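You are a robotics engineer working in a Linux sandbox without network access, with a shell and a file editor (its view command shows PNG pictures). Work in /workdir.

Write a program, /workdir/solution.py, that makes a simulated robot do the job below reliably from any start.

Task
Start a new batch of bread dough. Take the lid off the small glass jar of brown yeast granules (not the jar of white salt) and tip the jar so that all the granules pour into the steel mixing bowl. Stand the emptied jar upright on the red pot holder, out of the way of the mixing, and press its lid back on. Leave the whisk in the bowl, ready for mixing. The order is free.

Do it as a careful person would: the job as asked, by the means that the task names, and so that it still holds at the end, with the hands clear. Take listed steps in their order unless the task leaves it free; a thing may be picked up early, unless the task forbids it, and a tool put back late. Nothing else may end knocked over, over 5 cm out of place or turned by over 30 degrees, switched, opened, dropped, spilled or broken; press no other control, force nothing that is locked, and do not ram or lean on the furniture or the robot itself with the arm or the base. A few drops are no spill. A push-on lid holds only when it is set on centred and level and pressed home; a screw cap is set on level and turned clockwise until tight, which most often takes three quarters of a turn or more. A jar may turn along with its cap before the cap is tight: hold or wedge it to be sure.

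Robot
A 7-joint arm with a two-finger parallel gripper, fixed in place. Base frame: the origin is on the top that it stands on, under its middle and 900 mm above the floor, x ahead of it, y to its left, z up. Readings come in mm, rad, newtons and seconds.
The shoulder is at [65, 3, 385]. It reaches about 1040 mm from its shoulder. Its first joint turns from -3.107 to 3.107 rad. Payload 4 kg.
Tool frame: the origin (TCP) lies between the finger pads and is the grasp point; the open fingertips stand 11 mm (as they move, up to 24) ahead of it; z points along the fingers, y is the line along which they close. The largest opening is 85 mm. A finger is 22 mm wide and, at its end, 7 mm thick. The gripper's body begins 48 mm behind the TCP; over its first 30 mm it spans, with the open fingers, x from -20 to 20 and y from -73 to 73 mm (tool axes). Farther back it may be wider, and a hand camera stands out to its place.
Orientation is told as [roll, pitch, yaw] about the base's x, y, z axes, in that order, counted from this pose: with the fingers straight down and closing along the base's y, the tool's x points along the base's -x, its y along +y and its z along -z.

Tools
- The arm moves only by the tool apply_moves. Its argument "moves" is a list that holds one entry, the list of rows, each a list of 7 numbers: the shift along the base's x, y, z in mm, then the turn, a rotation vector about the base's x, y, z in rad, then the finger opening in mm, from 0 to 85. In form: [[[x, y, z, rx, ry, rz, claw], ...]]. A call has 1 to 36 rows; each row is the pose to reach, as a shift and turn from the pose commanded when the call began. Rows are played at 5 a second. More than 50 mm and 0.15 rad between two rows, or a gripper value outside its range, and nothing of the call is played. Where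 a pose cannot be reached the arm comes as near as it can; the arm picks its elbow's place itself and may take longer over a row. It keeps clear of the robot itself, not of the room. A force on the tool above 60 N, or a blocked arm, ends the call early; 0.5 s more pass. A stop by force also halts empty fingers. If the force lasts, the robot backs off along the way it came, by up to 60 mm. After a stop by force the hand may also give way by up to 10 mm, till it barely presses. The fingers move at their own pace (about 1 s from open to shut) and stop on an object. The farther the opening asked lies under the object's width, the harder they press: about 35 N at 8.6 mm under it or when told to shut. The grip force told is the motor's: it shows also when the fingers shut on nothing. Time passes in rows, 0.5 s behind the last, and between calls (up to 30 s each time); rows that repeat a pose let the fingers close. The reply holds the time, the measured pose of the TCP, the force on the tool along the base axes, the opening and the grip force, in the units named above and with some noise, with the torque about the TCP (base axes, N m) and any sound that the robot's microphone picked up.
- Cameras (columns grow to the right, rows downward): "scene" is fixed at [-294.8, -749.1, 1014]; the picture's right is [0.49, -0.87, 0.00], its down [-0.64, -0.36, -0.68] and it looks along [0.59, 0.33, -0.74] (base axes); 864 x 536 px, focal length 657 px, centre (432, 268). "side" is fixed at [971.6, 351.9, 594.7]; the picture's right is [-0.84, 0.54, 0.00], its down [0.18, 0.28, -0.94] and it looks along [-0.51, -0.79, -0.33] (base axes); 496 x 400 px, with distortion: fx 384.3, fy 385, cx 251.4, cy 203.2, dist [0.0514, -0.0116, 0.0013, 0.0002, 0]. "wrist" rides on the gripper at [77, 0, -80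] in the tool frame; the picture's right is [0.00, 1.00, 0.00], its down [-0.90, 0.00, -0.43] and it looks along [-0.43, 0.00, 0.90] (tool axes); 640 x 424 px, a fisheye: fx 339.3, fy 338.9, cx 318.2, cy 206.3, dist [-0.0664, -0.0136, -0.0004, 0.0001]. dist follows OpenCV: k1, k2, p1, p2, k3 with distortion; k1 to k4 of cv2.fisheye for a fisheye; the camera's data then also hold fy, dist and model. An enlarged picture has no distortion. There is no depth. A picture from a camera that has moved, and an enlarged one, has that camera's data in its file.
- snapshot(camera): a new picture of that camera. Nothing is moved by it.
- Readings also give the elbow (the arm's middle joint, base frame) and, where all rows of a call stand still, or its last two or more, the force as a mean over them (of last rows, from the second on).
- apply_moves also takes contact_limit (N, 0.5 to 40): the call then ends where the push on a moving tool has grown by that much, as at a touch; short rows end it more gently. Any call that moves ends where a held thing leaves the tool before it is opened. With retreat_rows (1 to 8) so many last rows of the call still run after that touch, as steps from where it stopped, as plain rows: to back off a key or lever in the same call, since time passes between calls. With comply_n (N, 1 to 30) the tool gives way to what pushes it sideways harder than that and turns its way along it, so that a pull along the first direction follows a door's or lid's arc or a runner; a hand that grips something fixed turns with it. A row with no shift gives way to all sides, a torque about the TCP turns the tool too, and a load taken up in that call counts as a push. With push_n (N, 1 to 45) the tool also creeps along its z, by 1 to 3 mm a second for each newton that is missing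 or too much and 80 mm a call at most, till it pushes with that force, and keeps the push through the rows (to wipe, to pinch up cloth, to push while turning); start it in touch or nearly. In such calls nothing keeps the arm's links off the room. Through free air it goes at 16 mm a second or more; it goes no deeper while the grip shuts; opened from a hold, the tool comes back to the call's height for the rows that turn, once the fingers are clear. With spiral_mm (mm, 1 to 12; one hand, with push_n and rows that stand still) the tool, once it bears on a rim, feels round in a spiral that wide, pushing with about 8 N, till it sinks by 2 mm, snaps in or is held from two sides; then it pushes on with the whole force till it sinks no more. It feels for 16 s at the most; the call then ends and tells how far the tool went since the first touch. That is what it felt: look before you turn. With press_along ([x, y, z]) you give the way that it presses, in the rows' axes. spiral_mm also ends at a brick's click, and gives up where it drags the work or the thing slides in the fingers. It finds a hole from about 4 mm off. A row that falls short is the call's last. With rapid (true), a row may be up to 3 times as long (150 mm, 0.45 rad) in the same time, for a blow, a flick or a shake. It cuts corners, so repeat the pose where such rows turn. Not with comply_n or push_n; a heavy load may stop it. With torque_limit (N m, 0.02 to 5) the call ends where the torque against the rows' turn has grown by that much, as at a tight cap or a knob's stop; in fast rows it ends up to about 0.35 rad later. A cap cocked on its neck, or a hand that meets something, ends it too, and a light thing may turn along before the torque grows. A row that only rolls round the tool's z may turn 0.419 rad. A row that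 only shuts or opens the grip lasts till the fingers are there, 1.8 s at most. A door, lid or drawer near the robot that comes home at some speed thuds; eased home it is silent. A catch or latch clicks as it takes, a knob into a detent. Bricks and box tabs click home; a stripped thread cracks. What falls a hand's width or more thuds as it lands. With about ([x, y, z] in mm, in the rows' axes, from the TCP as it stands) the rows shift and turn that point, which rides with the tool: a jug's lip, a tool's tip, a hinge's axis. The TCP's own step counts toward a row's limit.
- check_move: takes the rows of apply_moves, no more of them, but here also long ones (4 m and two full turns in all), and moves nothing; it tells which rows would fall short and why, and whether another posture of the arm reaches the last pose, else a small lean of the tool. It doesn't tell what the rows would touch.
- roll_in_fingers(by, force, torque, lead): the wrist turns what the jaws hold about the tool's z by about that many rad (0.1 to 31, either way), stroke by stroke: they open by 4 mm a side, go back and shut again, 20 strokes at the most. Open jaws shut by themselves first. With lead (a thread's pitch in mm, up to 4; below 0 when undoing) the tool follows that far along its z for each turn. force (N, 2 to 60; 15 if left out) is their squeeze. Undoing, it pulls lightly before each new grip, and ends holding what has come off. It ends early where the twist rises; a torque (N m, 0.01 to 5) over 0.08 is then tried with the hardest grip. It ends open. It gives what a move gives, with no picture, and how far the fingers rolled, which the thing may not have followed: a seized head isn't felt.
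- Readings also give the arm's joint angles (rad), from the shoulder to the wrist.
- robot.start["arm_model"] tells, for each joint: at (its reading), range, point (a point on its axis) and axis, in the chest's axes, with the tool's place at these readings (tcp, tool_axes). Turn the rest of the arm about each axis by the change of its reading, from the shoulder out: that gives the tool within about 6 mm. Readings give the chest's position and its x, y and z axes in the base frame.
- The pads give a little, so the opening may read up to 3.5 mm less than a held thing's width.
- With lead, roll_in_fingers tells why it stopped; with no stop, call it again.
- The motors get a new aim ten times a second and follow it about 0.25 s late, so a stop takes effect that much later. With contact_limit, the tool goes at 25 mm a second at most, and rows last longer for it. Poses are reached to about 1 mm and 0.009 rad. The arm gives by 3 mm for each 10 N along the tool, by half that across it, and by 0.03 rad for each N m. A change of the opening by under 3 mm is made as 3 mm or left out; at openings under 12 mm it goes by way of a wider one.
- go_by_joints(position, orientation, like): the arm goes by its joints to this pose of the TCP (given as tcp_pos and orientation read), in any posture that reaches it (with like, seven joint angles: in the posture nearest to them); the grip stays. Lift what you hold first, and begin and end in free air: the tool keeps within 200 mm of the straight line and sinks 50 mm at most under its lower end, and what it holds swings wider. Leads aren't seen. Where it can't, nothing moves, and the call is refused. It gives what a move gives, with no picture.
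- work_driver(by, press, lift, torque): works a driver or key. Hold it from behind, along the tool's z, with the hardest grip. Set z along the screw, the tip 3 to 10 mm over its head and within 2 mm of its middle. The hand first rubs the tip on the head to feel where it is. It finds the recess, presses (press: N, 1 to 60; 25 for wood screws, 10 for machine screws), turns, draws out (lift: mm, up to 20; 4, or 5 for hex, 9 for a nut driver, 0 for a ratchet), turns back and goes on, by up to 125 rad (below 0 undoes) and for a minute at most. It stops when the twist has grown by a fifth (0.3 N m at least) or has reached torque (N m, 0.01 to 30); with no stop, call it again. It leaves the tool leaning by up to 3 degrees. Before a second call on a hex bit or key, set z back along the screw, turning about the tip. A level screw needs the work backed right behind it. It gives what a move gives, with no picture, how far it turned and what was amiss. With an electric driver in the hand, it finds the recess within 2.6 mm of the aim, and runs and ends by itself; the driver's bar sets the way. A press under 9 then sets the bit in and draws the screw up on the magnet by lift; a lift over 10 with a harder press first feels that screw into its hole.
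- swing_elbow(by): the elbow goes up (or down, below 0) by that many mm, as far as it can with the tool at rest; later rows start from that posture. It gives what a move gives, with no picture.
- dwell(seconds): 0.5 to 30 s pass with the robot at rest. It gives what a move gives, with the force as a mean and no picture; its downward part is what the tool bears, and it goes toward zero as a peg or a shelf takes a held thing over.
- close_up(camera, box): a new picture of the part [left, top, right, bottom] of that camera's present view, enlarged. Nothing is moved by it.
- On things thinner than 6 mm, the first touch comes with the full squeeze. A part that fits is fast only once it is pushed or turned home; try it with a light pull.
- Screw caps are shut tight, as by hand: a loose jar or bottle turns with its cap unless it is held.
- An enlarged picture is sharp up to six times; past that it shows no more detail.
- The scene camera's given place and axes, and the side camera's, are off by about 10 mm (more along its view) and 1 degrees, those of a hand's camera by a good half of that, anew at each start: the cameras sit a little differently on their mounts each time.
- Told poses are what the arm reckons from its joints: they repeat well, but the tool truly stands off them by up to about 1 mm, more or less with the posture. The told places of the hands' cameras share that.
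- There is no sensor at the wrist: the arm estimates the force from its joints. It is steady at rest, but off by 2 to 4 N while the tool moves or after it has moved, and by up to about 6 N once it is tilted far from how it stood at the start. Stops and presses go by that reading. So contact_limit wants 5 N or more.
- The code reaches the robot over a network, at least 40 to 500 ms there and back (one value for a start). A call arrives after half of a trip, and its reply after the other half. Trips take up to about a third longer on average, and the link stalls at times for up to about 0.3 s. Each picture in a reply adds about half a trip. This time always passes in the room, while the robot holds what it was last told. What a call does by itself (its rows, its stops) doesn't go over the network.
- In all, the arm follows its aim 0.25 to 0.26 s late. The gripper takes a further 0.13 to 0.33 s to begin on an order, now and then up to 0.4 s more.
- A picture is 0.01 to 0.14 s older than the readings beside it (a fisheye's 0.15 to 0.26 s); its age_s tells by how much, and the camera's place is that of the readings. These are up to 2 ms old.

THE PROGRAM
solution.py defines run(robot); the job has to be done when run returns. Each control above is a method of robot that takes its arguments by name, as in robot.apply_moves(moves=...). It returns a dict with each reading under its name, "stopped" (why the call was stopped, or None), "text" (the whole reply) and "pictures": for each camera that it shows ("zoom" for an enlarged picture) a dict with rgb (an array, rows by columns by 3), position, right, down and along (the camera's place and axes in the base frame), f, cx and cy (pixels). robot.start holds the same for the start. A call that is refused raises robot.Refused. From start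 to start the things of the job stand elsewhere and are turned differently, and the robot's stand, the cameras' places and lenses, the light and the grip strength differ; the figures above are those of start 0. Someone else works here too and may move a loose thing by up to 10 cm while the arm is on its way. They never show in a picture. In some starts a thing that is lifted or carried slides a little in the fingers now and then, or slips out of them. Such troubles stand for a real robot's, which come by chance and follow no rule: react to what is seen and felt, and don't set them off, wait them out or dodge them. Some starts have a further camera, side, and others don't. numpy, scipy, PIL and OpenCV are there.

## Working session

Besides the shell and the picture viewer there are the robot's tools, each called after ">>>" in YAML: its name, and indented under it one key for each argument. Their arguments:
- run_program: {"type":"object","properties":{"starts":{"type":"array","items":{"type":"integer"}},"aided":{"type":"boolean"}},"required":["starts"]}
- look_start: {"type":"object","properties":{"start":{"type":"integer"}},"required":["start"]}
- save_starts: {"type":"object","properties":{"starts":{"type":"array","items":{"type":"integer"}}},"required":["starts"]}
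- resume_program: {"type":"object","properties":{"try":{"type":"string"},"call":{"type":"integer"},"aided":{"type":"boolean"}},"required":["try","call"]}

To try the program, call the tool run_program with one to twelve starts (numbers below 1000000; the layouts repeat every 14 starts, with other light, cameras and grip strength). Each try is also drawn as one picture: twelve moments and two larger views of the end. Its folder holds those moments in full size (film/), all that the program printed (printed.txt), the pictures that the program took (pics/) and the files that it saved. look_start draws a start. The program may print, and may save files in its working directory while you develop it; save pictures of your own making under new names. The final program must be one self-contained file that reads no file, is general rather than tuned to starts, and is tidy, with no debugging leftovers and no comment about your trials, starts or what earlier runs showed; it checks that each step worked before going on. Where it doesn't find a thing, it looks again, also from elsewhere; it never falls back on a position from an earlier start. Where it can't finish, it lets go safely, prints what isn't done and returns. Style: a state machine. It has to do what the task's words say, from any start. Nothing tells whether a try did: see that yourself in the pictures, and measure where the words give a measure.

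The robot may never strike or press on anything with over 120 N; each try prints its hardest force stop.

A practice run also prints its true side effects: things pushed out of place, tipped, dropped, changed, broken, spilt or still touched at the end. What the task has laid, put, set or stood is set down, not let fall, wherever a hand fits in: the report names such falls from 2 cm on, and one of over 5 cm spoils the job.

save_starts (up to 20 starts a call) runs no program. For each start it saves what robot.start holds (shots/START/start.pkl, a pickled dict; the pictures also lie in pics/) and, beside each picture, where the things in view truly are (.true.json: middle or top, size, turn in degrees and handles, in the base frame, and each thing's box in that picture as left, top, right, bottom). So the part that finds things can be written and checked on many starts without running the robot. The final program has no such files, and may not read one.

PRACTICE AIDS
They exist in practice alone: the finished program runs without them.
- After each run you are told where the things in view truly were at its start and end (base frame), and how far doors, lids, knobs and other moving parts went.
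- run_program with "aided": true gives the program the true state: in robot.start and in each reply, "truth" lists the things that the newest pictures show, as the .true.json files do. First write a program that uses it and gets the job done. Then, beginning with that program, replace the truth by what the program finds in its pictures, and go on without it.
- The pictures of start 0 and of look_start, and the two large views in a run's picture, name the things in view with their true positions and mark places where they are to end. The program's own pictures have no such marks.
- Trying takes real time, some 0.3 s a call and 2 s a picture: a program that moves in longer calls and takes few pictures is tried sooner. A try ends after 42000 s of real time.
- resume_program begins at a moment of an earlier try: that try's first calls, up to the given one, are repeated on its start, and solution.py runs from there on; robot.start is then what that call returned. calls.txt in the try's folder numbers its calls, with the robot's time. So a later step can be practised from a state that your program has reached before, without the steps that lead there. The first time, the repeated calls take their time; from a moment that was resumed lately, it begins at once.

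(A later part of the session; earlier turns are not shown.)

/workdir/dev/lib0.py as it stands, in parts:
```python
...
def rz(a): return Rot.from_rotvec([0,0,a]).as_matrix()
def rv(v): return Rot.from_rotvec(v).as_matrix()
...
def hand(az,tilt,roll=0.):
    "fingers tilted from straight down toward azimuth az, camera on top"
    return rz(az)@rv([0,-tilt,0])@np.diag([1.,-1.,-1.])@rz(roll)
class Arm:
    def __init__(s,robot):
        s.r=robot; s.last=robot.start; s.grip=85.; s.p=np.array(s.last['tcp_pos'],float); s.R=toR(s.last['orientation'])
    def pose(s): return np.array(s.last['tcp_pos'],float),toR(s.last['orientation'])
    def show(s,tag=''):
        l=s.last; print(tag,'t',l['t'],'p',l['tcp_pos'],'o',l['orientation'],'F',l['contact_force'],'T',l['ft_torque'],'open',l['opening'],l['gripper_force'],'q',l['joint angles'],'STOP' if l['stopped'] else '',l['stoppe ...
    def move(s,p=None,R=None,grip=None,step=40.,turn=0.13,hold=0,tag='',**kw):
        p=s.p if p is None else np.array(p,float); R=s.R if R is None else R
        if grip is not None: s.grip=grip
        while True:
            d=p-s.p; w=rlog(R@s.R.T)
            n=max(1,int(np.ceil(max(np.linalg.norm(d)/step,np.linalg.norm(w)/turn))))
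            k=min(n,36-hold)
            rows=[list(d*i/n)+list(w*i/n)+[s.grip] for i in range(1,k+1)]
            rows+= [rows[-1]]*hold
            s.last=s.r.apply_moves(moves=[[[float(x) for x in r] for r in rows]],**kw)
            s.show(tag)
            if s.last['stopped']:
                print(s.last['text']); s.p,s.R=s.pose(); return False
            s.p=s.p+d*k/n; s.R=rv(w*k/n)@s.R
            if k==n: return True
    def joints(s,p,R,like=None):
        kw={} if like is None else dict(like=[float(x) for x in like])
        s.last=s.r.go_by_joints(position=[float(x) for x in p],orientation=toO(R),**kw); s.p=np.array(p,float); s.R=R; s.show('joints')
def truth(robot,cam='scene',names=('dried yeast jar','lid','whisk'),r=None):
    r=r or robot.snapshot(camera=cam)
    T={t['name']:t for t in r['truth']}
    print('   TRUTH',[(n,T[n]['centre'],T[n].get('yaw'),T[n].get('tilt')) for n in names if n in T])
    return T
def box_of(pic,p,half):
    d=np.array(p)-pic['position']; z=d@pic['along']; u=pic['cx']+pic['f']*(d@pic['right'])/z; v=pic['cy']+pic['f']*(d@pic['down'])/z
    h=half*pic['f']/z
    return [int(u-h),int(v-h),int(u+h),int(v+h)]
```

>>> run_program:
  starts: [4,8,12]
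  aided: true

```text
start 4: the program ran to its end; ended at 19 s after 10 calls; force stops 0; side effects: yeast jar/cap is still touched; picture: runs/004_start4/film.png
truly, at the start (base frame, mm): dried yeast jar middle [700.0, 0.0, 37.0], turned 180.0 degrees; steel mixing bowl middle [950.0, -10.0, 63.0], turned 180.0 degrees; pot holder middle [423.0, 21.0, 6.0], turned -147.0 degrees; whisk middle [745.0, -230.0, 27.0], turned 180.0 degrees
truly, at the end (base frame, mm): dried yeast jar middle [700.0, 0.0, 68.0], turned 180.0 degrees; steel mixing bowl middle [950.0, -10.0, 63.0], turned 180.0 degrees; pot holder middle [423.0, 21.0, 6.0], turned -147.0 degrees; whisk middle [745.0, -230.0, 27.0], turned 180.0 degrees; lid middle [700.0, 0.0, 108.0], turned 180.0 degrees; middle bench cupboard drawer middle [450.0, -100.0, -121.0], slid to 0.0 (shut 0.0, open 475.0); kitchen scale middle [995.0, -250.0, 9.0], turned -177.0 degrees; plastic dough tub middle [583.0, -418.0, 63.0], turned 72.0 degrees; top left bench unit drawer middle [1050.0, -100.0, -121.0], slid to 0.0 (shut 0.0, open 475.0)
truly, parts that move: middle bench cupboard drawer slides from 0 (shut) to 475 (open) mm: 0 at the start, 0 to 0 on the way, 0 at the end; top left bench unit drawer slides from 0 (shut) to 475 (open) mm: 0 at the start, 0 to 0 on the way, 0 at the end
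joints t 8.3 p [640.7, -0.1, 300.6] o [0.0, 0.004, 3.14] F [0.6, -0.3, -0.1] T [0.0, 0.09, 0.03] open 85.3 0.1 q [-0.005, 0.723, -0.005, 1.138, 0.003, 1.278, -0.002]  
 t 10.1 p [701.0, -0.0, 150.5] o [0.0, 0.002, 3.14] F [0.1, -0.3, 1.6] T [-0.02, 0.03, -0.06] open 85.3 0.0 q [0.0, 1.028, 0.002, 1.012, 0.0, 1.101, 0.0]  
 t 11.5 p [700.4, 0.2, 97.9] o [0.0, 0.002, 3.14] F [0.4, -0.3, -0.1] T [0.05, 0.01, 0.01] open 85.3 0.1 q [-0.002, 1.1, 0.002, 1.038, -0.002, 1.004, 0.002]  
 t 13.9 p [700.2, 0.1, 98.2] o [0.001, 0.002, 3.14] F [0.4, -0.3, 0.4] T [0.03, 0.09, 0.06] open 69.9 36.7 q [0.0, 1.098, 0.003, 1.038, -0.002, 1.004, 0.002]  
 t 15.8 p [699.8, 0.0, 100.1] o [0.0, 0.002, 3.14] F [0.3, 0.5, -3.6] T [-0.1, 0.0, 0.06] open 69.9 36.5 q [0.0, 1.094, 0.002, 1.042, -0.002, 1.005, 0.002]  
 t 19.0 p [700.2, 0.1, 129.8] o [0.0, 0.002, 3.14] F [-0.1, 0.0, -3.5] T [-0.11, 0.05, -0.02] open 69.9 37.0 q [-0.002, 1.052, 0.002, 1.03, -0.002, 1.058, 0.002]  
   TRUTH [('dried yeast jar', [700.0, 0.0, 68.0], 180.0, 0), ('lid', [700.0, 0.0, 109.0], 180.0, 0), ('whisk', [745.0, -230.0, 27.0], 180.0, 0)]

start 8: the program ran to its end; ended at 21 s after 10 calls; force stops 0; side effects: yeast jar/cap is still touched; picture: runs/004_start8/film.png
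truly, at the start (base frame, mm): dried yeast jar middle [600.0, 0.0, 37.0], turned 180.0 degrees; steel mixing bowl middle [850.0, -10.0, 63.0], turned 180.0 degrees; pot holder middle [436.0, 54.0, 6.0], turned -175.0 degrees; whisk middle [645.0, -230.0, 27.0], turned 180.0 degrees
truly, at the end (base frame, mm): dried yeast jar middle [600.0, 0.0, 69.0], turned 180.0 degrees; steel mixing bowl middle [850.0, -10.0, 63.0], turned 180.0 degrees; pot holder middle [436.0, 54.0, 6.0], turned -175.0 degrees; whisk middle [645.0, -230.0, 27.0], turned 180.0 degrees; lid middle [600.0, 0.0, 109.0], turned 180.0 degrees; middle bench cupboard drawer middle [350.0, -100.0, -121.0], slid to 0.0 (shut 0.0, open 475.0); kitchen scale middle [895.0, -250.0, 9.0], turned -177.0 degrees; plastic dough tub middle [483.0, -418.0, 63.0], turned 72.0 degrees; top left bench unit drawer middle [950.0, -100.0, -121.0], slid to 0.0 (shut 0.0, open 475.0)
truly, parts that move: middle bench cupboard drawer slides from 0 (shut) to 475 (open) mm: 0 at the start, 0 to 0 on the way, 0 at the end; top left bench unit drawer slides from 0 (shut) to 475 (open) mm: 0 at the start, 0 to 0 on the way, 0 at the end
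joints t 7.6 p [540.1, -0.1, 300.2] o [0.004, 0.0, 3.14] F [-0.7, 3.1, -0.8] T [-0.46, -0.34, 0.01] open 85.2 0.0 q [-0.183, 0.518, -0.284, 1.543, 0.161, 1.101, -0.14]  
 t 9.6 p [600.2, 0.3, 149.8] o [0.004, 0.0, 3.14] F [-0.5, 0.7, -1.6] T [0.11, -0.26, 0.03] open 85.2 0.1 q [-0.124, 0.838, -0.215, 1.484, 0.218, 0.845, -0.169]  
 t 11.2 p [599.7, -0.1, 97.9] o [0.004, -0.002, 3.14] F [0.7, 0.8, -0.2] T [0.11, -0.13, 0.04] open 85.2 0.1 q [-0.11, 0.923, -0.192, 1.504, 0.234, 0.738, -0.182]  
 t 13.2 p [599.9, -0.2, 98.2] o [0.005, 0.0, 3.14] F [0.5, 0.9, 0.7] T [0.07, -0.12, 0.05] open 70.0 22.7 q [-0.11, 0.923, -0.19, 1.504, 0.234, 0.737, -0.182]  
 t 15.6 p [600.3, 0.1, 100.3] o [0.004, 0.0, 3.14] F [-0.8, 0.6, -2.7] T [0.09, -0.26, 0.0] open 70.0 23.0 q [-0.11, 0.92, -0.192, 1.501, 0.232, 0.744, -0.18]  
 t 19.1 p [600.2, 0.0, 130.0] o [0.004, 0.0, 3.14] F [-1.9, 1.2, -3.1] T [-0.04, -0.48, -0.03] open 70.0 22.6 q [-0.117, 0.869, -0.202, 1.492, 0.22, 0.803, -0.171]  
   TRUTH [('dried yeast jar', [600.0, 0.0, 69.0], 180.0, 0), ('lid', [600.0, 0.0, 109.0], 180.0, 0), ('whisk', [645.0, -230.0, 27.0], 180.0, 0)]

start 12: the program ran to its end; ended at 20 s after 10 calls; force stops 0; side effects: yeast jar/cap is still touched; picture: runs/004_start12/film.png
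truly, at the start (base frame, mm): dried yeast jar middle [700.0, -50.0, 37.0], turned 180.0 degrees; steel mixing bowl middle [950.0, -60.0, 63.0], turned 180.0 degrees; pot holder middle [432.0, 3.0, 6.0], turned -17.0 degrees; whisk middle [785.0, -391.0, 27.0], turned -102.0 degrees; lid middle [700.0, -50.0, 77.0], turned 180.0 degrees
truly, at the end (base frame, mm): dried yeast jar middle [700.0, -50.0, 68.0], turned -180.0 degrees; steel mixing bowl middle [950.0, -60.0, 63.0], turned 180.0 degrees; pot holder middle [432.0, 3.0, 6.0], turned -17.0 degrees; whisk middle [785.0, -391.0, 27.0], turned -102.0 degrees; lid middle [700.0, -50.0, 109.0], turned -180.0 degrees; middle bench cupboard drawer middle [450.0, -150.0, -121.0], slid to 0.0 (shut 0.0, open 475.0); kitchen scale middle [995.0, -300.0, 9.0], turned -177.0 degrees; plastic dough tub middle [583.0, -468.0, 63.0], turned 72.0 degrees; top left bench unit drawer middle [1050.0, -150.0, -121.0], slid to 0.0 (shut 0.0, open 475.0)
truly, parts that move: middle bench cupboard drawer slides from 0 (shut) to 475 (open) mm: 0 at the start, 0 to 0 on the way, 0 at the end; top left bench unit drawer slides from 0 (shut) to 475 (open) mm: 0 at the start, 0 to 0 on the way, 0 at the end
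joints t 8.3 p [639.6, -49.8, 299.5] o [0.002, -0.002, 3.059] F [-0.3, -0.5, -0.2] T [-0.08, -0.1, 0.0] open 85.1 0.0 q [-0.08, 0.73, 0.014, 1.129, -0.007, 1.285, 0.012]  
 t 10.1 p [699.7, -50.0, 149.8] o [0.002, -0.003, 3.059] F [-0.1, -0.2, -0.7] T [0.01, -0.05, -0.07] open 85.1 0.1 q [-0.072, 1.033, 0.019, 1.004, -0.016, 1.108, 0.007]  
 t 11.6 p [699.9, -50.1, 97.5] o [0.002, -0.002, 3.059] F [-0.8, -0.2, 1.1] T [0.03, -0.17, -0.05] open 85.1 0.1 q [-0.072, 1.105, 0.019, 1.025, -0.017, 1.014, 0.007]  
 t 13.7 p [699.8, -50.3, 98.0] o [0.002, -0.002, 3.059] F [-0.8, -1.8, 1.7] T [0.15, -0.13, -0.06] open 69.7 40.3 q [-0.072, 1.103, 0.019, 1.026, -0.017, 1.014, 0.009]  
 t 15.8 p [700.1, -50.1, 100.2] o [0.002, -0.002, 3.059] F [-1.1, -2.0, -3.1] T [0.29, -0.24, -0.13] open 69.7 41.2 q [-0.072, 1.101, 0.019, 1.021, -0.017, 1.021, 0.007]  
 t 19.1 p [699.8, -50.3, 129.4] o [0.002, -0.002, 3.059] F [-0.7, -0.7, -2.6] T [0.07, -0.11, -0.2] open 69.7 40.7 q [-0.072, 1.059, 0.019, 1.014, -0.016, 1.07, 0.007]  
   TRUTH [('dried yeast jar', [700.0, -50.0, 68.0], -180.0, 0), ('lid', [700.0, -50.0, 108.0], -180.0, 0), ('whisk', [785.0, -391.0, 27.0], -102.0, 0)]
```

```bash
cd /workdir; python3 - <<'E'
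import re
s=open('dev/lib0.py').read()
s=s.replace("""l=s.last; print(tag,'t',l['t'],'p',l['tcp_pos'],'o',l['orientation'],'F',l['contact_force'],'T',l['ft_torque'],'open',l['opening'],l['gripper_force'],'q',l['joint angles'],'STOP' if l['stopped'] else '',l['stopped'] or '')""",
"""l=s.last; print(tag,l['t'],l['tcp_pos'],l['orientation'],'F',l['contact_force'],'T',l['ft_torque'],'g',l['opening'],l['gripper_force'],*([l['joint angles']] if s.q else []),l['stopped'] or '',*[x for x in l['text'].split('\\n') if x.split(':')[0] not in KNOWN])""")
s=s.replace("class Arm:","""KNOWN={'t','tcp_pos','orientation','contact_force','mean force','ft_torque','opening','gripper_force','joint angles','elbow',"joints allow a turn about the tool's z of",'chest position','chest axes'}
class Arm:
    q=False""").replace("print(s.last['text']); ","")
open('dev/lib0.py','w').write(s)
E
cat > solution.py <<'E'
import sys,os,time
sys.path.insert(0,'/workdir/dev')
from lib0 import *
def run(robot):
    a=Arm(robot)
    T={t['name']:t for t in robot.start['truth']}
    j=np.array(T['dried yeast jar']['centre']); j[2]=0
    az=np.arctan2(j[1],j[0]-60)
    R=hand(az,0)
    a.joints(j+[-60,0,300],R,like=[az,0.7,0,1.2,0,1.2,0])
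    a.move(j+[0,0,150])
    a.move(j+[0,0,96],step=15)
    a.move(grip=50,hold=3)
    N=('dried yeast jar','lid')
    a.move(R=rz(0.5)@R,hold=2,tag='twist'); truth(robot,'side',N)
    a.move(j+[0,0,99],R=R,hold=2,tag='twist+lift'); truth(robot,'side',N)
    a.move(j+[0,0,96],R=R,hold=2)
    # rock about the rim's edge on the finger side
    piv=j+[0,35,74]; p0=j+[0,0,96]
    for ang in (0.03,0.06,0.1,0.15,0.2):
        Q=rv([-ang,0,0])
        a.move(piv+Q@(p0-piv)+[0,0,-2],Q@R,step=2,turn=0.02,hold=2,tag=f'rock {ang}'); truth(robot,'side',N)
    robot.close_up(camera='side',box=box_of(robot.start['pictures']['side'],j+[0,0,70],70))
E
```

```text
(no output)
```

>>> run_program:
  starts: [4]
  aided: true

```text
start 4: the program ran to its end; ended at 27 s after 20 calls; force stops 0; side effects: yeast jar/cap is still touched; picture: runs/005_start4/film.png
truly, at the start (base frame, mm): dried yeast jar middle [700.0, 0.0, 37.0], turned 180.0 degrees; steel mixing bowl middle [950.0, -10.0, 63.0], turned 180.0 degrees; pot holder middle [423.0, 21.0, 6.0], turned -147.0 degrees; whisk middle [745.0, -230.0, 27.0], turned 180.0 degrees
truly, at the end (base frame, mm): dried yeast jar middle [700.0, -6.0, 42.0], turned 180.0 degrees; steel mixing bowl middle [950.0, -10.0, 63.0], turned 180.0 degrees; pot holder middle [423.0, 21.0, 6.0], turned -147.0 degrees; whisk middle [745.0, -230.0, 27.0], turned 180.0 degrees; lid middle [700.0, 2.0, 81.0], turned 180.0 degrees; middle bench cupboard drawer middle [450.0, -100.0, -121.0], slid to 0.0 (shut 0.0, open 475.0); kitchen scale middle [995.0, -250.0, 9.0], turned -177.0 degrees; top left bench unit drawer middle [1050.0, -100.0, -121.0], slid to 0.0 (shut 0.0, open 475.0); plastic dough tub middle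 [583.0, -418.0, 63.0], turned 72.0 degrees; dough ball middle [439.0, -351.0, 25.0]
truly, parts that move: middle bench cupboard drawer slides from 0 (shut) to 475 (open) mm: 0 at the start, 0 to 0 on the way, 0 at the end; top left bench unit drawer slides from 0 (shut) to 475 (open) mm: 0 at the start, 0 to 0 on the way, 0 at the end
joints 8.2 [640.1, 0.3, 300.0] [0.0, 0.0, 3.141] F [1.0, -0.9, 0.1] T [0.08, 0.18, 0.01] g 85.3 0.1 
 10.0 [700.3, -0.2, 149.6] [0.0, 0.0, 3.14] F [-0.2, -0.6, 1.5] T [0.05, 0.0, -0.06] g 85.3 0.0 
 11.4 [700.1, 0.2, 96.1] [0.0, 0.002, 3.14] F [0.2, 0.4, -0.8] T [-0.01, -0.02, -0.01] g 85.3 0.1 
 13.8 [699.7, 0.1, 96.1] [0.001, 0.002, 3.14] F [0.1, 0.1, -0.2] T [0.02, 0.02, 0.01] g 69.9 36.7 
twist 15.6 [699.8, 0.2, 96.1] [0.002, 0.0, -2.646] F [0.1, 0.1, 0.3] T [-0.35, 0.0, 0.07] g 69.9 37.2 
   TRUTH [('dried yeast jar', [700.0, 0.0, 37.0], -152.0, 0), ('lid', [700.0, 0.0, 77.0], -152.0, 0)]
twist+lift 17.6 [699.6, -0.2, 98.2] [-0.001, 0.0, 3.14] F [0.8, 0.1, -2.8] T [-0.05, 0.2, -0.01] g 69.9 36.8 
   TRUTH [('dried yeast jar', [700.0, 0.0, 39.0], 180.0, 0), ('lid', [700.0, 0.0, 79.0], 180.0, 0)]
 18.9 [699.9, 0.1, 96.3] [0.0, 0.0, 3.14] F [-0.1, 0.5, 1.3] T [-0.13, 0.15, -0.05] g 69.9 36.5 
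rock 0.03 20.3 [700.0, 1.2, 96.5] [0.023, 0.002, 3.14] F [1.0, 0.4, 3.9] T [0.45, 0.14, -0.03] g 69.9 36.7 
   TRUTH [('dried yeast jar', [700.0, 0.0, 38.0], 180.0, 1), ('lid', [700.0, 1.0, 78.0], 180.0, 1)]
rock 0.06 21.9 [700.1, 2.5, 97.3] [0.049, -0.002, 3.14] F [1.1, -0.2, 2.4] T [0.49, 0.21, 0.02] g 69.9 36.9 
   TRUTH [('dried yeast jar', [700.0, 0.0, 38.0], 180.0, 3), ('lid', [700.0, 1.0, 78.0], 180.0, 3)]
rock 0.1 23.4 [699.6, 2.6, 98.3] [0.094, -0.002, 3.142] F [-0.1, 2.0, 2.7] T [0.22, 0.21, 0.03] g 69.9 37.2 
   TRUTH [('dried yeast jar', [700.0, -3.0, 39.0], 180.0, 5), ('lid', [700.0, 1.0, 79.0], 180.0, 5)]
rock 0.15 25.1 [700.1, 2.8, 99.1] [0.143, -0.002, 3.14] F [-0.8, 1.3, 1.0] T [-0.12, 0.08, 0.05] g 69.9 37.5 
   TRUTH [('dried yeast jar', [700.0, -6.0, 40.0], 180.0, 8), ('lid', [700.0, 0.0, 80.0], 180.0, 8)]
rock 0.2 26.9 [699.9, 5.4, 99.6] [0.199, 0.002, 3.142] F [0.9, 0.6, -1.6] T [0.0, 0.23, -0.05] g 69.9 36.7 
   TRUTH [('dried yeast jar', [700.0, -6.0, 42.0], 180.0, 11), ('lid', [700.0, 2.0, 81.0], 180.0, 11)]
```

```bash
cd /workdir; cat > solution.py <<'E'
import sys,os,time
sys.path.insert(0,'/workdir/dev')
from lib0 import *
def run(robot):
    a=Arm(robot)
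    T={t['name']:t for t in robot.start['truth']}
    j=np.array(T['dried yeast jar']['centre']); j[2]=0
    az=np.arctan2(j[1],j[0]-60)
    R=hand(az,0)
    a.joints(j+[-60,0,300],R,like=[az,0.7,0,1.2,0,1.2,0])
    a.move(j+[0,0,150])
    a.move(j+[0,0,95],step=15)
    a.move(grip=0,hold=3)
    N=('dried yeast jar','lid')
    if j[1]==0:
        piv=j+[0,35,74]; p0=j+[0,0,95]
        a.move(p0-[0,0,7],step=1,hold=2,tag='press')
        for ang in (0.03,0.06,0.1,0.15,0.2,0.25):
            Q=rv([-ang,0,0])
            a.move(piv+Q@(p0-piv)+[0,0,-7],Q@R,step=2,turn=0.02,hold=2,tag=f'rock {ang}'); truth(robot,'side',N)
    else:
        a.move(j+[0,0,105],hold=20,tag='hang'); truth(robot,'side',N)
        a.move(j+[0,0,95],step=3,hold=1)
        a.move(j+[0,0,144],step=50,hold=1,tag='brisk'); truth(robot,'side',N)
        a.move(j+[0,0,95],step=5,hold=1)
        a.move(j+[0,0,195],step=150,hold=2,rapid=True,tag='rapid'); truth(robot,'side',N)
    robot.close_up(camera='side',box=box_of(robot.start['pictures']['side'],j+[0,0,70],70))
E
```

```text
(no output)
```

>>> run_program:
  starts: [4,12]
  aided: true

```text
start 4: the program ran to its end; ended at 26 s after 18 calls; force stops 0; side effects: yeast jar/cap is still touched; picture: runs/006_start4/film.png
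truly, at the start (base frame, mm): dried yeast jar middle [700.0, 0.0, 37.0], turned 180.0 degrees; steel mixing bowl middle [950.0, -10.0, 63.0], turned 180.0 degrees; pot holder middle [423.0, 21.0, 6.0], turned -147.0 degrees; whisk middle [745.0, -230.0, 27.0], turned 180.0 degrees
truly, at the end (base frame, mm): dried yeast jar middle [701.0, -6.0, 42.0], turned -180.0 degrees; steel mixing bowl middle [950.0, -10.0, 63.0], turned 180.0 degrees; pot holder middle [423.0, 21.0, 6.0], turned -147.0 degrees; whisk middle [745.0, -230.0, 27.0], turned 180.0 degrees; lid middle [701.0, 3.0, 81.0], turned 180.0 degrees; middle bench cupboard drawer middle [450.0, -100.0, -121.0], slid to 0.0 (shut 0.0, open 475.0); kitchen scale middle [995.0, -250.0, 9.0], turned -177.0 degrees; top left bench unit drawer middle [1050.0, -100.0, -121.0], slid to 0.0 (shut 0.0, open 475.0); plastic dough tub middle [583.0, -418.0, 63.0], turned 72.0 degrees
truly, parts that move: middle bench cupboard drawer slides from 0 (shut) to 475 (open) mm: 0 at the start, 0 to 0 on the way, 0 at the end; top left bench unit drawer slides from 0 (shut) to 475 (open) mm: 0 at the start, 0 to 0 on the way, 0 at the end
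joints 8.2 [640.1, 0.3, 300.0] [0.0, 0.0, 3.141] F [1.0, -0.9, 0.1] T [0.08, 0.18, 0.01] g 85.3 0.1 
 10.0 [700.3, -0.2, 149.6] [0.0, 0.0, 3.14] F [-0.2, -0.6, 1.5] T [0.05, 0.0, -0.06] g 85.3 0.0 
 11.4 [699.9, 0.2, 94.4] [0.0, 0.0, 3.14] F [-0.6, -0.1, 0.7] T [0.04, -0.12, 0.07] g 85.3 0.1 
 13.8 [700.2, -0.0, 95.1] [0.001, 0.002, 3.14] F [-0.8, 0.0, 0.8] T [0.01, -0.13, 0.1] g 69.9 35.7 
press 16.2 [700.6, -0.0, 95.1] [0.001, 0.002, 3.14] F [-5.4, -0.3, 11.7] T [0.02, 0.02, 0.11] g 69.9 36.8 
rock 0.03 17.6 [700.9, 1.3, 95.5] [0.018, 0.0, -3.142] F [-2.6, 0.1, 9.3] T [0.48, 0.15, 0.12] g 69.9 36.4 
   TRUTH [('dried yeast jar', [701.0, 0.0, 37.0], -180.0, 1), ('lid', [701.0, 1.0, 78.0], -180.0, 1)]
rock 0.06 19.2 [701.6, 3.7, 96.2] [0.044, 0.0, -3.136] F [-0.9, 0.8, 9.3] T [0.57, 0.24, 0.15] g 69.9 36.2 
   TRUTH [('dried yeast jar', [701.0, 1.0, 38.0], -179.0, 2), ('lid', [702.0, 3.0, 78.0], -180.0, 2)]
rock 0.1 20.7 [701.5, 7.2, 96.9] [0.079, 0.005, -3.135] F [0.8, 3.1, 6.5] T [0.66, 0.26, 0.07] g 69.9 36.3 
   TRUTH [('dried yeast jar', [701.0, 3.0, 39.0], -179.0, 4), ('lid', [702.0, 6.0, 79.0], -180.0, 4)]
rock 0.15 22.4 [701.3, 7.1, 97.5] [0.129, 0.009, -3.136] F [0.3, 3.3, 4.5] T [0.44, 0.2, 0.08] g 69.9 36.0 
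   TRUTH [('dried yeast jar', [701.0, 0.0, 40.0], -179.0, 7), ('lid', [701.0, 5.0, 80.0], -180.0, 7)]
rock 0.2 24.2 [701.5, 7.9, 98.2] [0.183, 0.003, -3.138] F [0.6, 3.2, 5.2] T [0.37, 0.13, 0.1] g 69.9 36.5 
   TRUTH [('dried yeast jar', [701.0, -2.0, 41.0], -180.0, 10), ('lid', [701.0, 5.0, 81.0], -180.0, 10)]
rock 0.25 25.9 [701.3, 7.4, 98.6] [0.241, 0.002, -3.141] F [0.7, 1.2, 4.1] T [0.13, 0.21, 0.09] g 69.9 37.0 
   TRUTH [('dried yeast jar', [701.0, -6.0, 42.0], -180.0, 13), ('lid', [701.0, 3.0, 81.0], 180.0, 13)]

start 12: the program ran to its end; ended at 27 s after 13 calls; force stops 0; side effects: yeast jar/cap is still touched; picture: runs/006_start12/film.png
truly, at the start (base frame, mm): dried yeast jar middle [700.0, -50.0, 37.0], turned 180.0 degrees; steel mixing bowl middle [950.0, -60.0, 63.0], turned 180.0 degrees; pot holder middle [432.0, 3.0, 6.0], turned -17.0 degrees; whisk middle [785.0, -391.0, 27.0], turned -102.0 degrees; lid middle [700.0, -50.0, 77.0], turned 180.0 degrees
truly, at the end (base frame, mm): dried yeast jar middle [698.0, -49.0, 37.0], turned -180.0 degrees; steel mixing bowl middle [950.0, -60.0, 63.0], turned 180.0 degrees; pot holder middle [432.0, 3.0, 6.0], turned -17.0 degrees; whisk middle [785.0, -391.0, 27.0], turned -102.0 degrees; lid middle [700.0, -49.0, 177.0], turned -180.0 degrees; middle bench cupboard drawer middle [450.0, -150.0, -121.0], slid to 0.0 (shut 0.0, open 475.0); kitchen scale middle [995.0, -300.0, 9.0], turned -177.0 degrees
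truly, parts that move: middle bench cupboard drawer slides from 0 (shut) to 475 (open) mm: 0 at the start, 0 to 0 on the way, 0 at the end; top left bench unit drawer slides from 0 (shut) to 475 (open) mm: 0 at the start, 0 to 0 on the way, 0 at the end
joints 8.3 [640.2, -50.2, 300.3] [0.002, 0.002, 3.063] F [-1.1, -0.2, -0.9] T [-0.13, -0.17, -0.02] g 85.1 0.0 
 10.0 [700.8, -49.9, 150.2] [0.002, 0.0, 3.063] F [-1.7, -0.2, -0.1] T [-0.04, -0.32, -0.09] g 85.1 0.1 
 11.4 [700.5, -49.8, 94.6] [0.002, 0.002, 3.063] F [-1.4, -0.7, 0.4] T [0.08, -0.2, -0.09] g 85.1 0.1 
 13.5 [700.5, -50.1, 95.3] [0.004, 0.002, 3.063] F [-1.1, -0.4, 0.3] T [0.03, -0.14, -0.11] g 69.7 40.9 
hang 18.4 [699.5, -49.9, 104.8] [0.004, 0.002, 3.063] F [-1.6, -0.7, -1.3] T [0.06, -0.27, -0.12] g 69.7 40.8 
   TRUTH [('dried yeast jar', [699.0, -50.0, 46.0], -180.0, 0), ('lid', [699.0, -50.0, 87.0], -180.0, 0)]
 20.3 [700.4, -50.2, 95.4] [0.004, 0.002, 3.063] F [-0.5, -0.7, -1.3] T [-0.01, -0.09, 0.0] g 69.7 40.2 
brisk 21.5 [700.4, -50.0, 144.5] [0.004, 0.002, 3.063] F [-1.1, -1.2, -2.1] T [0.11, -0.17, -0.08] g 69.7 40.3 
   TRUTH [('dried yeast jar', [700.0, -50.0, 86.0], -180.0, 0), ('lid', [700.0, -50.0, 126.0], -180.0, 0)]
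 24.7 [699.7, -50.4, 95.4] [0.004, 0.002, 3.063] F [-1.8, -1.0, -0.8] T [0.02, -0.32, 0.07] g 69.7 40.6 
rapid 26.0 [700.3, -50.0, 195.0] [0.0, 0.002, 3.063] F [-0.9, -0.7, 0.4] T [0.02, -0.18, -0.01] g 69.7 40.0  heard: pop
   TRUTH [('dried yeast jar', [698.0, -49.0, 37.0], -180.0, 0), ('lid', [700.0, -49.0, 177.0], -180.0, 0)]
```

```bash
cd /workdir; sed -i 's/^    def show(s,tag=.*$/    quiet=False\n    def show(s,tag=""):\n        if s.quiet and not tag and not s.last["stopped"]: return/' dev/lib0.py
cat > solution.py <<'E'
import sys,os,time
sys.path.insert(0,'/workdir/dev')
from lib0 import *
def run(robot):
    a=Arm(robot); a.quiet=True
    T={t['name']:t for t in robot.start['truth']}
    j=np.array(T['dried yeast jar']['centre']); j[2]=0
    az=np.arctan2(j[1],j[0]-60)
    R=hand(az,0)
    a.joints(j*[.85,.85,0]+[0,0,300],R,like=[az,0.7,0,1.2,0,1.2,0])
    T=truth(robot,'wrist',()); j=np.array(T['dried yeast jar']['centre']); j[2]=0
    a.move(j+[0,0,150])
    a.move(j+[0,0,95],step=15)
    a.move(grip=0,hold=3)
    N=('dried yeast jar','lid')
    for h in (4,45,60,75,90,110,130,149):
        a.move(j+[0,0,95+h],step=150,hold=2,rapid=True)
        if 'pop' in a.last['text']: break
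        a.move(j+[0,0,100],step=30); a.move(j+[0,0,95],step=3)
    a.show(f'RESULT {h}')
E
```

```text
(no output)
```

>>> run_program:
  starts: [0,1,2,4,5,8,9,12]
  aided: true

```text
start 0: the program ran to its end; ended at 28 s after 18 calls; force stops 0; side effects: yeast jar/cap is still touched; picture: runs/007_start0/film.png
truly, at the start (base frame, mm): dried yeast jar middle [424.0, -495.0, 37.0], turned 135.0 degrees; steel mixing bowl middle [720.0, -764.0, 63.0], turned -137.0 degrees; pot holder middle [135.0, -231.0, 6.0], turned 84.0 degrees; whisk middle [355.0, -704.0, 27.0], turned 55.0 degrees
truly, at the end (base frame, mm): dried yeast jar middle [423.0, -492.0, 37.0], turned 135.0 degrees; steel mixing bowl middle [720.0, -764.0, 63.0], turned -137.0 degrees; pot holder middle [135.0, -231.0, 6.0], turned 84.0 degrees; whisk middle [355.0, -704.0, 27.0], turned 55.0 degrees; lid middle [424.0, -495.0, 167.0], turned 135.0 degrees; kitchen scale tare button middle [473.0, -780.0, 19.0], slid to -0.0 (shut 0.0, open 2.0); middle bench cupboard drawer middle [177.0, -389.0, -121.0], slid to 0.0 (shut 0.0, open 475.0); kitchen scale middle [456.0, -880.0, 9.0], turned 138.0 degrees
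truly, parts that move: kitchen scale tare button slides from 0 (shut) to 2 (open) mm: -0 at the start, -0 to -0 on the way, -0 at the end; middle bench cupboard drawer slides from 0 (shut) to 475 (open) mm: 0 at the start, 0 to 0 on the way, 0 at the end; top left bench unit drawer slides from 0 (shut) to 475 (open) mm: 0 at the start, 0 to 0 on the way, 0 at the end
joints 8.6 [360.2, -420.6, 299.9] [-0.002, 0.002, 2.201] F [0.7, 0.5, 0.1] T [0.17, -0.01, 0.06] g 85.1 0.0 
   TRUTH []
RESULT 90 28.1 [424.1, -494.6, 185.2] [0.0, 0.004, 2.202] F [-0.3, -0.1, -0.1] T [0.07, -0.1, 0.0] g 69.2 34.1  heard: pop

start 1: the program ran to its end; ended at 35 s after 18 calls; force stops 0; side effects: yeast jar/cap is still touched; picture: runs/007_start1/film.png
truly, at the start (base frame, mm): dried yeast jar middle [700.0, 0.0, 37.0], turned 180.0 degrees; steel mixing bowl middle [971.0, 57.0, 63.0], turned -179.0 degrees; pot holder middle [342.0, 34.0, 6.0], turned 110.0 degrees; whisk middle [745.0, -230.0, 27.0], turned 180.0 degrees
truly, at the end (base frame, mm): dried yeast jar middle [692.0, -1.0, 37.0], turned 180.0 degrees; steel mixing bowl middle [971.0, 57.0, 63.0], turned -179.0 degrees; pot holder middle [342.0, 34.0, 6.0], turned 110.0 degrees; whisk middle [745.0, -230.0, 27.0], turned 180.0 degrees; lid middle [701.0, -1.0, 167.0], turned 180.0 degrees; kitchen scale tare button middle [936.0, -167.0, 19.0], slid to -0.0 (shut 0.0, open 2.0); middle bench cupboard drawer middle [450.0, -100.0, -121.0], slid to 0.0 (shut 0.0, open 475.0); kitchen scale middle [995.0, -250.0, 9.0], turned -177.0 degrees
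truly, parts that move: kitchen scale tare button slides from 0 (shut) to 2 (open) mm: -0 at the start, -0 to -0 on the way, -0 at the end; middle bench cupboard drawer slides from 0 (shut) to 475 (open) mm: 0 at the start, 0 to 0 on the way, 0 at the end; top left bench unit drawer slides from 0 (shut) to 475 (open) mm: 0 at the start, 0 to 0 on the way, 0 at the end
joints 7.9 [595.2, -0.2, 300.1] [-0.002, -0.002, -3.14] F [0.7, 3.2, 0.9] T [-0.34, 0.16, 0.07] g 85.2 0.0 
   TRUTH []
RESULT 90 35.1 [700.2, -0.1, 184.7] [-0.002, -0.002, -3.14] F [-0.7, 3.0, 0.1] T [-0.33, -0.02, 0.01] g 70.0 25.8  heard: pop

start 2: the program ran to its end; ended at 27 s after 18 calls; force stops 0; side effects: yeast jar/cap is still touched; picture: runs/007_start2/film.png
truly, at the start (base frame, mm): dried yeast jar middle [700.0, 0.0, 37.0], turned 180.0 degrees; steel mixing bowl middle [992.0, 42.0, 63.0], turned -101.0 degrees; pot holder middle [293.0, -5.0, 6.0], turned -93.0 degrees; whisk middle [745.0, -230.0, 27.0], turned 180.0 degrees
truly, at the end (base frame, mm): dried yeast jar middle [697.0, 0.0, 37.0], turned -180.0 degrees; steel mixing bowl middle [992.0, 42.0, 63.0], turned -101.0 degrees; pot holder middle [293.0, -5.0, 6.0], turned -93.0 degrees; whisk middle [745.0, -230.0, 27.0], turned 180.0 degrees; lid middle [700.0, 0.0, 167.0], turned 180.0 degrees; kitchen scale tare button middle [936.0, -167.0, 19.0], slid to -0.0 (shut 0.0, open 2.0); middle bench cupboard drawer middle [450.0, -100.0, -121.0], slid to 0.0 (shut 0.0, open 475.0); kitchen scale middle [995.0, -250.0, 9.0], turned -177.0 degrees
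truly, parts that move: kitchen scale tare button slides from 0 (shut) to 2 (open) mm: -0 at the start, -0 to -0 on the way, -0 at the end; middle bench cupboard drawer slides from 0 (shut) to 475 (open) mm: 0 at the start, 0 to 0 on the way, 0 at the end; top left bench unit drawer slides from 0 (shut) to 475 (open) mm: 0 at the start, 0 to 0 on the way, 0 at the end
joints 8.0 [594.8, -0.2, 300.1] [-0.002, 0.0, -3.14] F [0.5, -0.4, -0.3] T [0.12, -0.13, 0.15] g 85.3 0.0 
   TRUTH []
RESULT 90 27.2 [699.9, 0.4, 184.8] [0.0, 0.0, -3.14] F [0.7, -0.5, -0.3] T [0.03, 0.17, 0.18] g 69.9 41.9  heard: pop

start 4: the program ran to its end; ended at 30 s after 18 calls; force stops 0; side effects: yeast jar/cap is still touched; picture: runs/007_start4/film.png
truly, at the start (base frame, mm): dried yeast jar middle [700.0, 0.0, 37.0], turned 180.0 degrees; steel mixing bowl middle [950.0, -10.0, 63.0], turned 180.0 degrees; pot holder middle [423.0, 21.0, 6.0], turned -147.0 degrees; whisk middle [745.0, -230.0, 27.0], turned 180.0 degrees
truly, at the end (base frame, mm): dried yeast jar middle [692.0, 0.0, 37.0], turned 180.0 degrees; steel mixing bowl middle [950.0, -10.0, 63.0], turned 180.0 degrees; pot holder middle [423.0, 21.0, 6.0], turned -147.0 degrees; whisk middle [745.0, -230.0, 27.0], turned 180.0 degrees; lid middle [700.0, 0.0, 166.0], turned 180.0 degrees; middle bench cupboard drawer middle [450.0, -100.0, -121.0], slid to 0.0 (shut 0.0, open 475.0); kitchen scale middle [995.0, -250.0, 9.0], turned -177.0 degrees
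truly, parts that move: kitchen scale tare button slides from 0 (shut) to 2 (open) mm: -0 at the start, -0 to -0 on the way, -0 at the end; middle bench cupboard drawer slides from 0 (shut) to 475 (open) mm: 0 at the start, 0 to 0 on the way, 0 at the end; top left bench unit drawer slides from 0 (shut) to 475 (open) mm: 0 at the start, 0 to 0 on the way, 0 at the end
joints 8.1 [595.2, -0.2, 299.8] [0.003, 0.002, -3.138] F [0.8, -1.5, 0.8] T [0.14, 0.12, 0.06] g 85.3 0.1 
   TRUTH []
RESULT 90 29.6 [700.0, -0.0, 184.4] [0.001, 0.002, -3.138] F [1.6, 1.0, 1.1] T [-0.19, 0.17, 0.03] g 69.9 36.2  heard: pop

start 5: the program ran to its end; ended at 50 s after 29 calls; force stops 0; side effects: yeast jar/cap is still touched; picture: runs/007_start5/film.png
truly, at the start (base frame, mm): dried yeast jar middle [750.0, 0.0, 37.0], turned 180.0 degrees; steel mixing bowl middle [952.0, 34.0, 63.0], turned 171.0 degrees; pot holder middle [325.0, 9.0, 6.0], turned -132.0 degrees; whisk middle [795.0, -229.0, 27.0], turned 180.0 degrees
truly, at the end (base frame, mm): dried yeast jar middle [750.0, -1.0, 37.0], turned 180.0 degrees; steel mixing bowl middle [952.0, 34.0, 63.0], turned 171.0 degrees; pot holder middle [325.0, 9.0, 6.0], turned -132.0 degrees; whisk middle [795.0, -229.0, 27.0], turned 180.0 degrees; lid middle [750.0, -1.0, 77.0], turned 180.0 degrees; middle bench cupboard drawer middle [500.0, -100.0, -121.0], slid to 0.0 (shut 0.0, open 475.0); kitchen scale middle [1045.0, -250.0, 9.0], turned -177.0 degrees; top left bench unit drawer middle [1100.0, -100.0, -121.0], slid to 0.0 (shut 0.0, open 475.0); plastic dough tub middle [633.0, -418.0, 63.0], turned 73.0 degrees; dough ball middle [489.0, -351.0, 25.0]; bread dough middle [620.0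, -421.0, 21.0]
truly, parts that move: kitchen scale tare button slides from 0 (shut) to 2 (open) mm: -0 at the start, -0 to -0 on the way, -0 at the end; middle bench cupboard drawer slides from 0 (shut) to 475 (open) mm: 0 at the start, 0 to 0 on the way, 0 at the end; top left bench unit drawer slides from 0 (shut) to 475 (open) mm: 0 at the start, 0 to 0 on the way, 0 at the end
joints 8.1 [637.6, 0.3, 299.6] [0.002, -0.002, -3.14] F [1.4, 1.0, 0.6] T [-0.16, 0.18, -0.05] g 85.2 0.1 
   TRUTH []
RESULT 149 49.8 [749.8, -0.2, 95.1] [0.002, 0.0, -3.14] F [1.2, -0.1, -2.0] T [0.04, -0.01, -0.09] g 70.0 23.9

start 8: the program ran to its end; ended at 31 s after 18 calls; force stops 0; side effects: yeast jar/cap is still touched; picture: runs/007_start8/film.png
truly, at the start (base frame, mm): dried yeast jar middle [600.0, 0.0, 37.0], turned 180.0 degrees; steel mixing bowl middle [850.0, -10.0, 63.0], turned 180.0 degrees; pot holder middle [436.0, 54.0, 6.0], turned -175.0 degrees; whisk middle [645.0, -230.0, 27.0], turned 180.0 degrees
truly, at the end (base frame, mm): dried yeast jar middle [591.0, 2.0, 37.0], turned -180.0 degrees; steel mixing bowl middle [850.0, -10.0, 63.0], turned 180.0 degrees; pot holder middle [436.0, 54.0, 6.0], turned -175.0 degrees; whisk middle [645.0, -230.0, 27.0], turned 180.0 degrees; lid middle [600.0, 0.0, 167.0], turned -180.0 degrees; middle bench cupboard drawer middle [350.0, -100.0, -121.0], slid to 0.0 (shut 0.0, open 475.0); kitchen scale middle [895.0, -250.0, 9.0], turned -177.0 degrees
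truly, parts that move: kitchen scale tare button slides from 0 (shut) to 2 (open) mm: -0 at the start, -0 to -0 on the way, -0 at the end; middle bench cupboard drawer slides from 0 (shut) to 475 (open) mm: 0 at the start, 0 to 0 on the way, 0 at the end; top left bench unit drawer slides from 0 (shut) to 475 (open) mm: 0 at the start, 0 to 0 on the way, 0 at the end
joints 7.6 [510.0, 0.2, 300.2] [0.002, 0.004, 3.142] F [0.2, 2.5, -0.7] T [-0.33, -0.24, 0.02] g 85.2 0.0 
   TRUTH []
RESULT 90 30.7 [600.4, -0.1, 185.6] [0.0, 0.0, -3.142] F [-0.8, 0.9, -1.3] T [0.17, -0.32, -0.14] g 70.0 22.2  heard: pop

start 9: the program ran to its end; ended at 30 s after 18 calls; force stops 0; side effects: yeast jar/cap is still touched; picture: runs/007_start9/film.png
truly, at the start (base frame, mm): dried yeast jar middle [424.0, 424.0, 37.0], turned -135.0 degrees; steel mixing bowl middle [641.0, 700.0, 63.0], turned 48.0 degrees; pot holder middle [229.0, 229.0, 6.0], turned 63.0 degrees; whisk middle [618.0, 294.0, 27.0], turned -135.0 degrees
truly, at the end (base frame, mm): dried yeast jar middle [423.0, 424.0, 37.0], turned -134.0 degrees; steel mixing bowl middle [641.0, 700.0, 63.0], turned 48.0 degrees; pot holder middle [229.0, 229.0, 6.0], turned 63.0 degrees; whisk middle [618.0, 294.0, 27.0], turned -135.0 degrees; lid middle [424.0, 425.0, 167.0], turned -135.0 degrees; kitchen scale tare button middle [709.0, 473.0, 19.0], slid to -0.0 (shut 0.0, open 2.0); middle bench cupboard drawer middle [318.0, 177.0, -121.0], slid to 0.0 (shut 0.0, open 475.0); kitchen scale middle [810.0, 456.0, 9.0], turned -132.0 degrees
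truly, parts that move: kitchen scale tare button slides from 0 (shut) to 2 (open) mm: -0 at the start, -0 to -0 on the way, -0 at the end; middle bench cupboard drawer slides from 0 (shut) to 475 (open) mm: 0 at the start, 0 to 0 on the way, 0 at the end; top left bench unit drawer slides from 0 (shut) to 475 (open) mm: 0 at the start, 0 to 0 on the way, 0 at the end
joints 6.0 [360.6, 360.7, 299.8] [0.002, -0.004, -2.276] F [2.6, -0.2, -1.4] T [-0.01, 0.4, 0.12] g 85.1 0.0 
   TRUTH []
RESULT 90 29.4 [424.1, 424.2, 185.2] [0.002, 0.002, -2.283] F [3.3, -0.7, -2.4] T [0.14, 0.28, -0.07] g 69.7 20.7  heard: pop

start 12: the program ran to its end; ended at 29 s after 18 calls; force stops 0; side effects: yeast jar/cap is still touched; picture: runs/007_start12/film.png
truly, at the start (base frame, mm): dried yeast jar middle [700.0, -50.0, 37.0], turned 180.0 degrees; steel mixing bowl middle [950.0, -60.0, 63.0], turned 180.0 degrees; pot holder middle [432.0, 3.0, 6.0], turned -17.0 degrees; whisk middle [785.0, -391.0, 27.0], turned -102.0 degrees; lid middle [700.0, -50.0, 77.0], turned 180.0 degrees
truly, at the end (base frame, mm): dried yeast jar middle [698.0, -50.0, 37.0], turned -180.0 degrees; steel mixing bowl middle [950.0, -60.0, 63.0], turned 180.0 degrees; pot holder middle [432.0, 3.0, 6.0], turned -17.0 degrees; whisk middle [785.0, -391.0, 27.0], turned -102.0 degrees; lid middle [700.0, -50.0, 167.0], turned -180.0 degrees; middle bench cupboard drawer middle [450.0, -150.0, -121.0], slid to 0.0 (shut 0.0, open 475.0); kitchen scale middle [995.0, -300.0, 9.0], turned -177.0 degrees
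truly, parts that move: kitchen scale tare button slides from 0 (shut) to 2 (open) mm: -0 at the start, -0 to -0 on the way, -0 at the end; middle bench cupboard drawer slides from 0 (shut) to 475 (open) mm: 0 at the start, 0 to 0 on the way, 0 at the end; top left bench unit drawer slides from 0 (shut) to 475 (open) mm: 0 at the start, 0 to 0 on the way, 0 at the end
joints 8.1 [595.4, -42.9, 299.4] [0.0, -0.002, 3.059] F [-0.7, 0.3, 0.7] T [-0.22, -0.19, -0.03] g 85.1 0.0 
   TRUTH []
RESULT 90 28.6 [699.6, -50.4, 184.0] [0.002, -0.002, 3.059] F [-1.5, -0.1, -1.2] T [0.03, -0.25, 0.09] g 69.7 40.6  heard: pop
```

```bash
cd /workdir; for s in 5 4 8; do echo start $s; awk '{printf "%s:%.1f ", $1, $2-p; p=$2} END{print ""}' runs/007_start$s/calls.txt; done; ls runs/007_start5/film
```

```text
start 5
1:8.1 2:0.4 3:2.1 4:1.6 5:2.1 6:1.5 7:1.1 8:1.2 9:1.6 10:1.3 11:1.3 12:1.6 13:1.3 14:1.4 15:1.6 16:1.6 17:1.3 18:1.4 19:1.5 20:1.4 21:1.5 22:1.7 23:1.3 24:1.7 25:1.9 26:1.2 27:1.7 28:2.1 29:1.3 
start 4
1:8.1 2:0.1 3:2.6 4:1.5 5:3.2 6:1.2 7:0.8 8:0.9 9:1.3 10:1.0 11:1.0 12:1.2 13:1.0 14:1.0 15:1.3 16:1.2 17:1.0 18:1.2 
start 8
1:7.6 2:0.3 3:2.1 4:1.7 5:2.2 6:1.4 7:1.0 8:1.3 9:1.4 10:1.2 11:1.2 12:1.4 13:1.2 14:1.2 15:1.4 16:1.4 17:1.3 18:1.4 
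00_0s.png
01_8s.png
02_14s.png
03_14s.png
04_20s.png
05_25s.png
06_31s.png
07_37s.png
08_43s.png
09_43s.png
10_49s.png
11_50s.png
```

```bash
cd /workdir; cat > solution.py <<'E'
import sys,os,time
sys.path.insert(0,'/workdir/dev')
from lib0 import *
def run(robot):
    a=Arm(robot); a.quiet=True; a.grip=0
    p,R=a.pose(); j=p*[1,1,0]
    N=('dried yeast jar','lid')
    def call(rows,tag,**kw):
        a.last=robot.apply_moves(moves=[[[float(x) for x in r] for r in rows]],**kw); a.show(tag)
    call([[0,0,0,0,0,0,0]]*8,'press',push_n=30)
    call([[0,0,0,0,0,0.05*i,0] for i in (1,2,3,4,5,4,3,2,1,0)],'twist',push_n=30)
    for k in range(4):
        call([[0,0,0,-0.01*i,0,0,0] for i in (1,2,3,4,5,5,5)],'rock',push_n=30,about=[0,35,-21]); truth(robot,'side',N)
        if 'pop' in a.last['text']: return
    call([[0,0,0,0.01*i,0,0,0] for i in range(1,21)],'back',push_n=5,about=[0,35,-21]); truth(robot,'side',N)
E
```

```text
(no output)
```

>>> resume_program:
  try: "runs/007_start4"
  call: 5
  aided: true

```text
start 4: the program ran to its end; ended at 34 s after 12 calls; force stops 0; side effects: yeast jar is still touched; yeast jar/cap is still touched; picture: runs/008_start4/film.png
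truly, at the start (base frame, mm): dried yeast jar middle [700.0, 0.0, 37.0], turned 180.0 degrees; steel mixing bowl middle [950.0, -10.0, 63.0], turned 180.0 degrees; pot holder middle [423.0, 21.0, 6.0], turned -147.0 degrees; whisk middle [745.0, -230.0, 27.0], turned 180.0 degrees
truly, at the end (base frame, mm): dried yeast jar middle [698.0, 0.0, 38.0], turned 180.0 degrees; steel mixing bowl middle [950.0, -10.0, 63.0], turned 180.0 degrees; pot holder middle [423.0, 21.0, 6.0], turned -147.0 degrees; whisk middle [745.0, -230.0, 27.0], turned 180.0 degrees; lid middle [700.0, 0.0, 78.0], turned 179.0 degrees; middle bench cupboard drawer middle [450.0, -100.0, -121.0], slid to 0.0 (shut 0.0, open 475.0); kitchen scale middle [995.0, -250.0, 9.0], turned -177.0 degrees; top left bench unit drawer middle [1050.0, -100.0, -121.0], slid to 0.0 (shut 0.0, open 475.0); plastic dough tub middle [583.0, -418.0, 63.0], turned 72.0 degrees; dough ball middle [439.0, -351.0, 25.0]; bread dough middle [569.0, -421.0, 21.0]
truly, parts that move: middle bench cupboard drawer slides from 0 (shut) to 475 (open) mm: 0 at the start, 0 to 0 on the way, 0 at the end; top left bench unit drawer slides from 0 (shut) to 475 (open) mm: 0 at the start, 0 to 0 on the way, 0 at the end
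press 17.7 [702.8, -0.1, 90.6] [0.002, 0.009, -3.138] F [-8.2, -0.6, 26.6] T [0.01, 0.46, 0.06] g 69.9 37.3 
twist 20.3 [708.4, -0.4, 83.5] [0.0, 0.025, -3.136] F [1.5, -0.6, 24.9] T [-0.08, 0.1, 0.25] g 69.7 36.2 
rock 22.3 [707.7, 0.2, 75.1] [0.033, 0.026, -3.136] F [-0.2, -1.4, 25.4] T [0.54, 0.18, 0.12] g 69.7 37.2 
   TRUTH [('dried yeast jar', [706.0, 0.0, 37.0], -178.0, 0), ('lid', [706.0, 0.0, 77.0], -179.0, 0)]
rock 24.4 [708.5, 4.1, 70.6] [0.077, 0.028, -3.136] F [-1.1, 0.5, 27.4] T [0.87, 0.11, 0.18] g 69.7 37.1 
   TRUTH [('dried yeast jar', [706.0, 2.0, 38.0], -179.0, 3), ('lid', [706.0, 4.0, 79.0], 180.0, 3)]
rock 26.6 [709.1, 5.8, 65.9] [0.113, 0.023, -3.138] F [0.5, 3.3, 28.1] T [0.83, 0.27, 0.16] g 69.1 36.7 
   TRUTH [('dried yeast jar', [706.0, 3.0, 39.0], -180.0, 5), ('lid', [707.0, 7.0, 79.0], 180.0, 5)]
rock 28.7 [709.4, 8.9, 62.8] [0.167, 0.024, -3.136] F [1.8, 4.5, 26.3] T [1.07, 0.57, -0.04] g 69.1 36.7 
   TRUTH [('dried yeast jar', [706.0, 6.0, 41.0], 180.0, 8), ('lid', [707.0, 12.0, 80.0], 179.0, 8)]
back 33.5 [701.8, -0.2, 60.5] [0.009, 0.009, 3.135] F [-0.7, -2.0, 7.6] T [-0.21, -0.06, -0.08] g 69.1 36.7 
   TRUTH [('dried yeast jar', [698.0, 0.0, 38.0], 180.0, 2), ('lid', [700.0, 0.0, 78.0], 179.0, 2)]
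```

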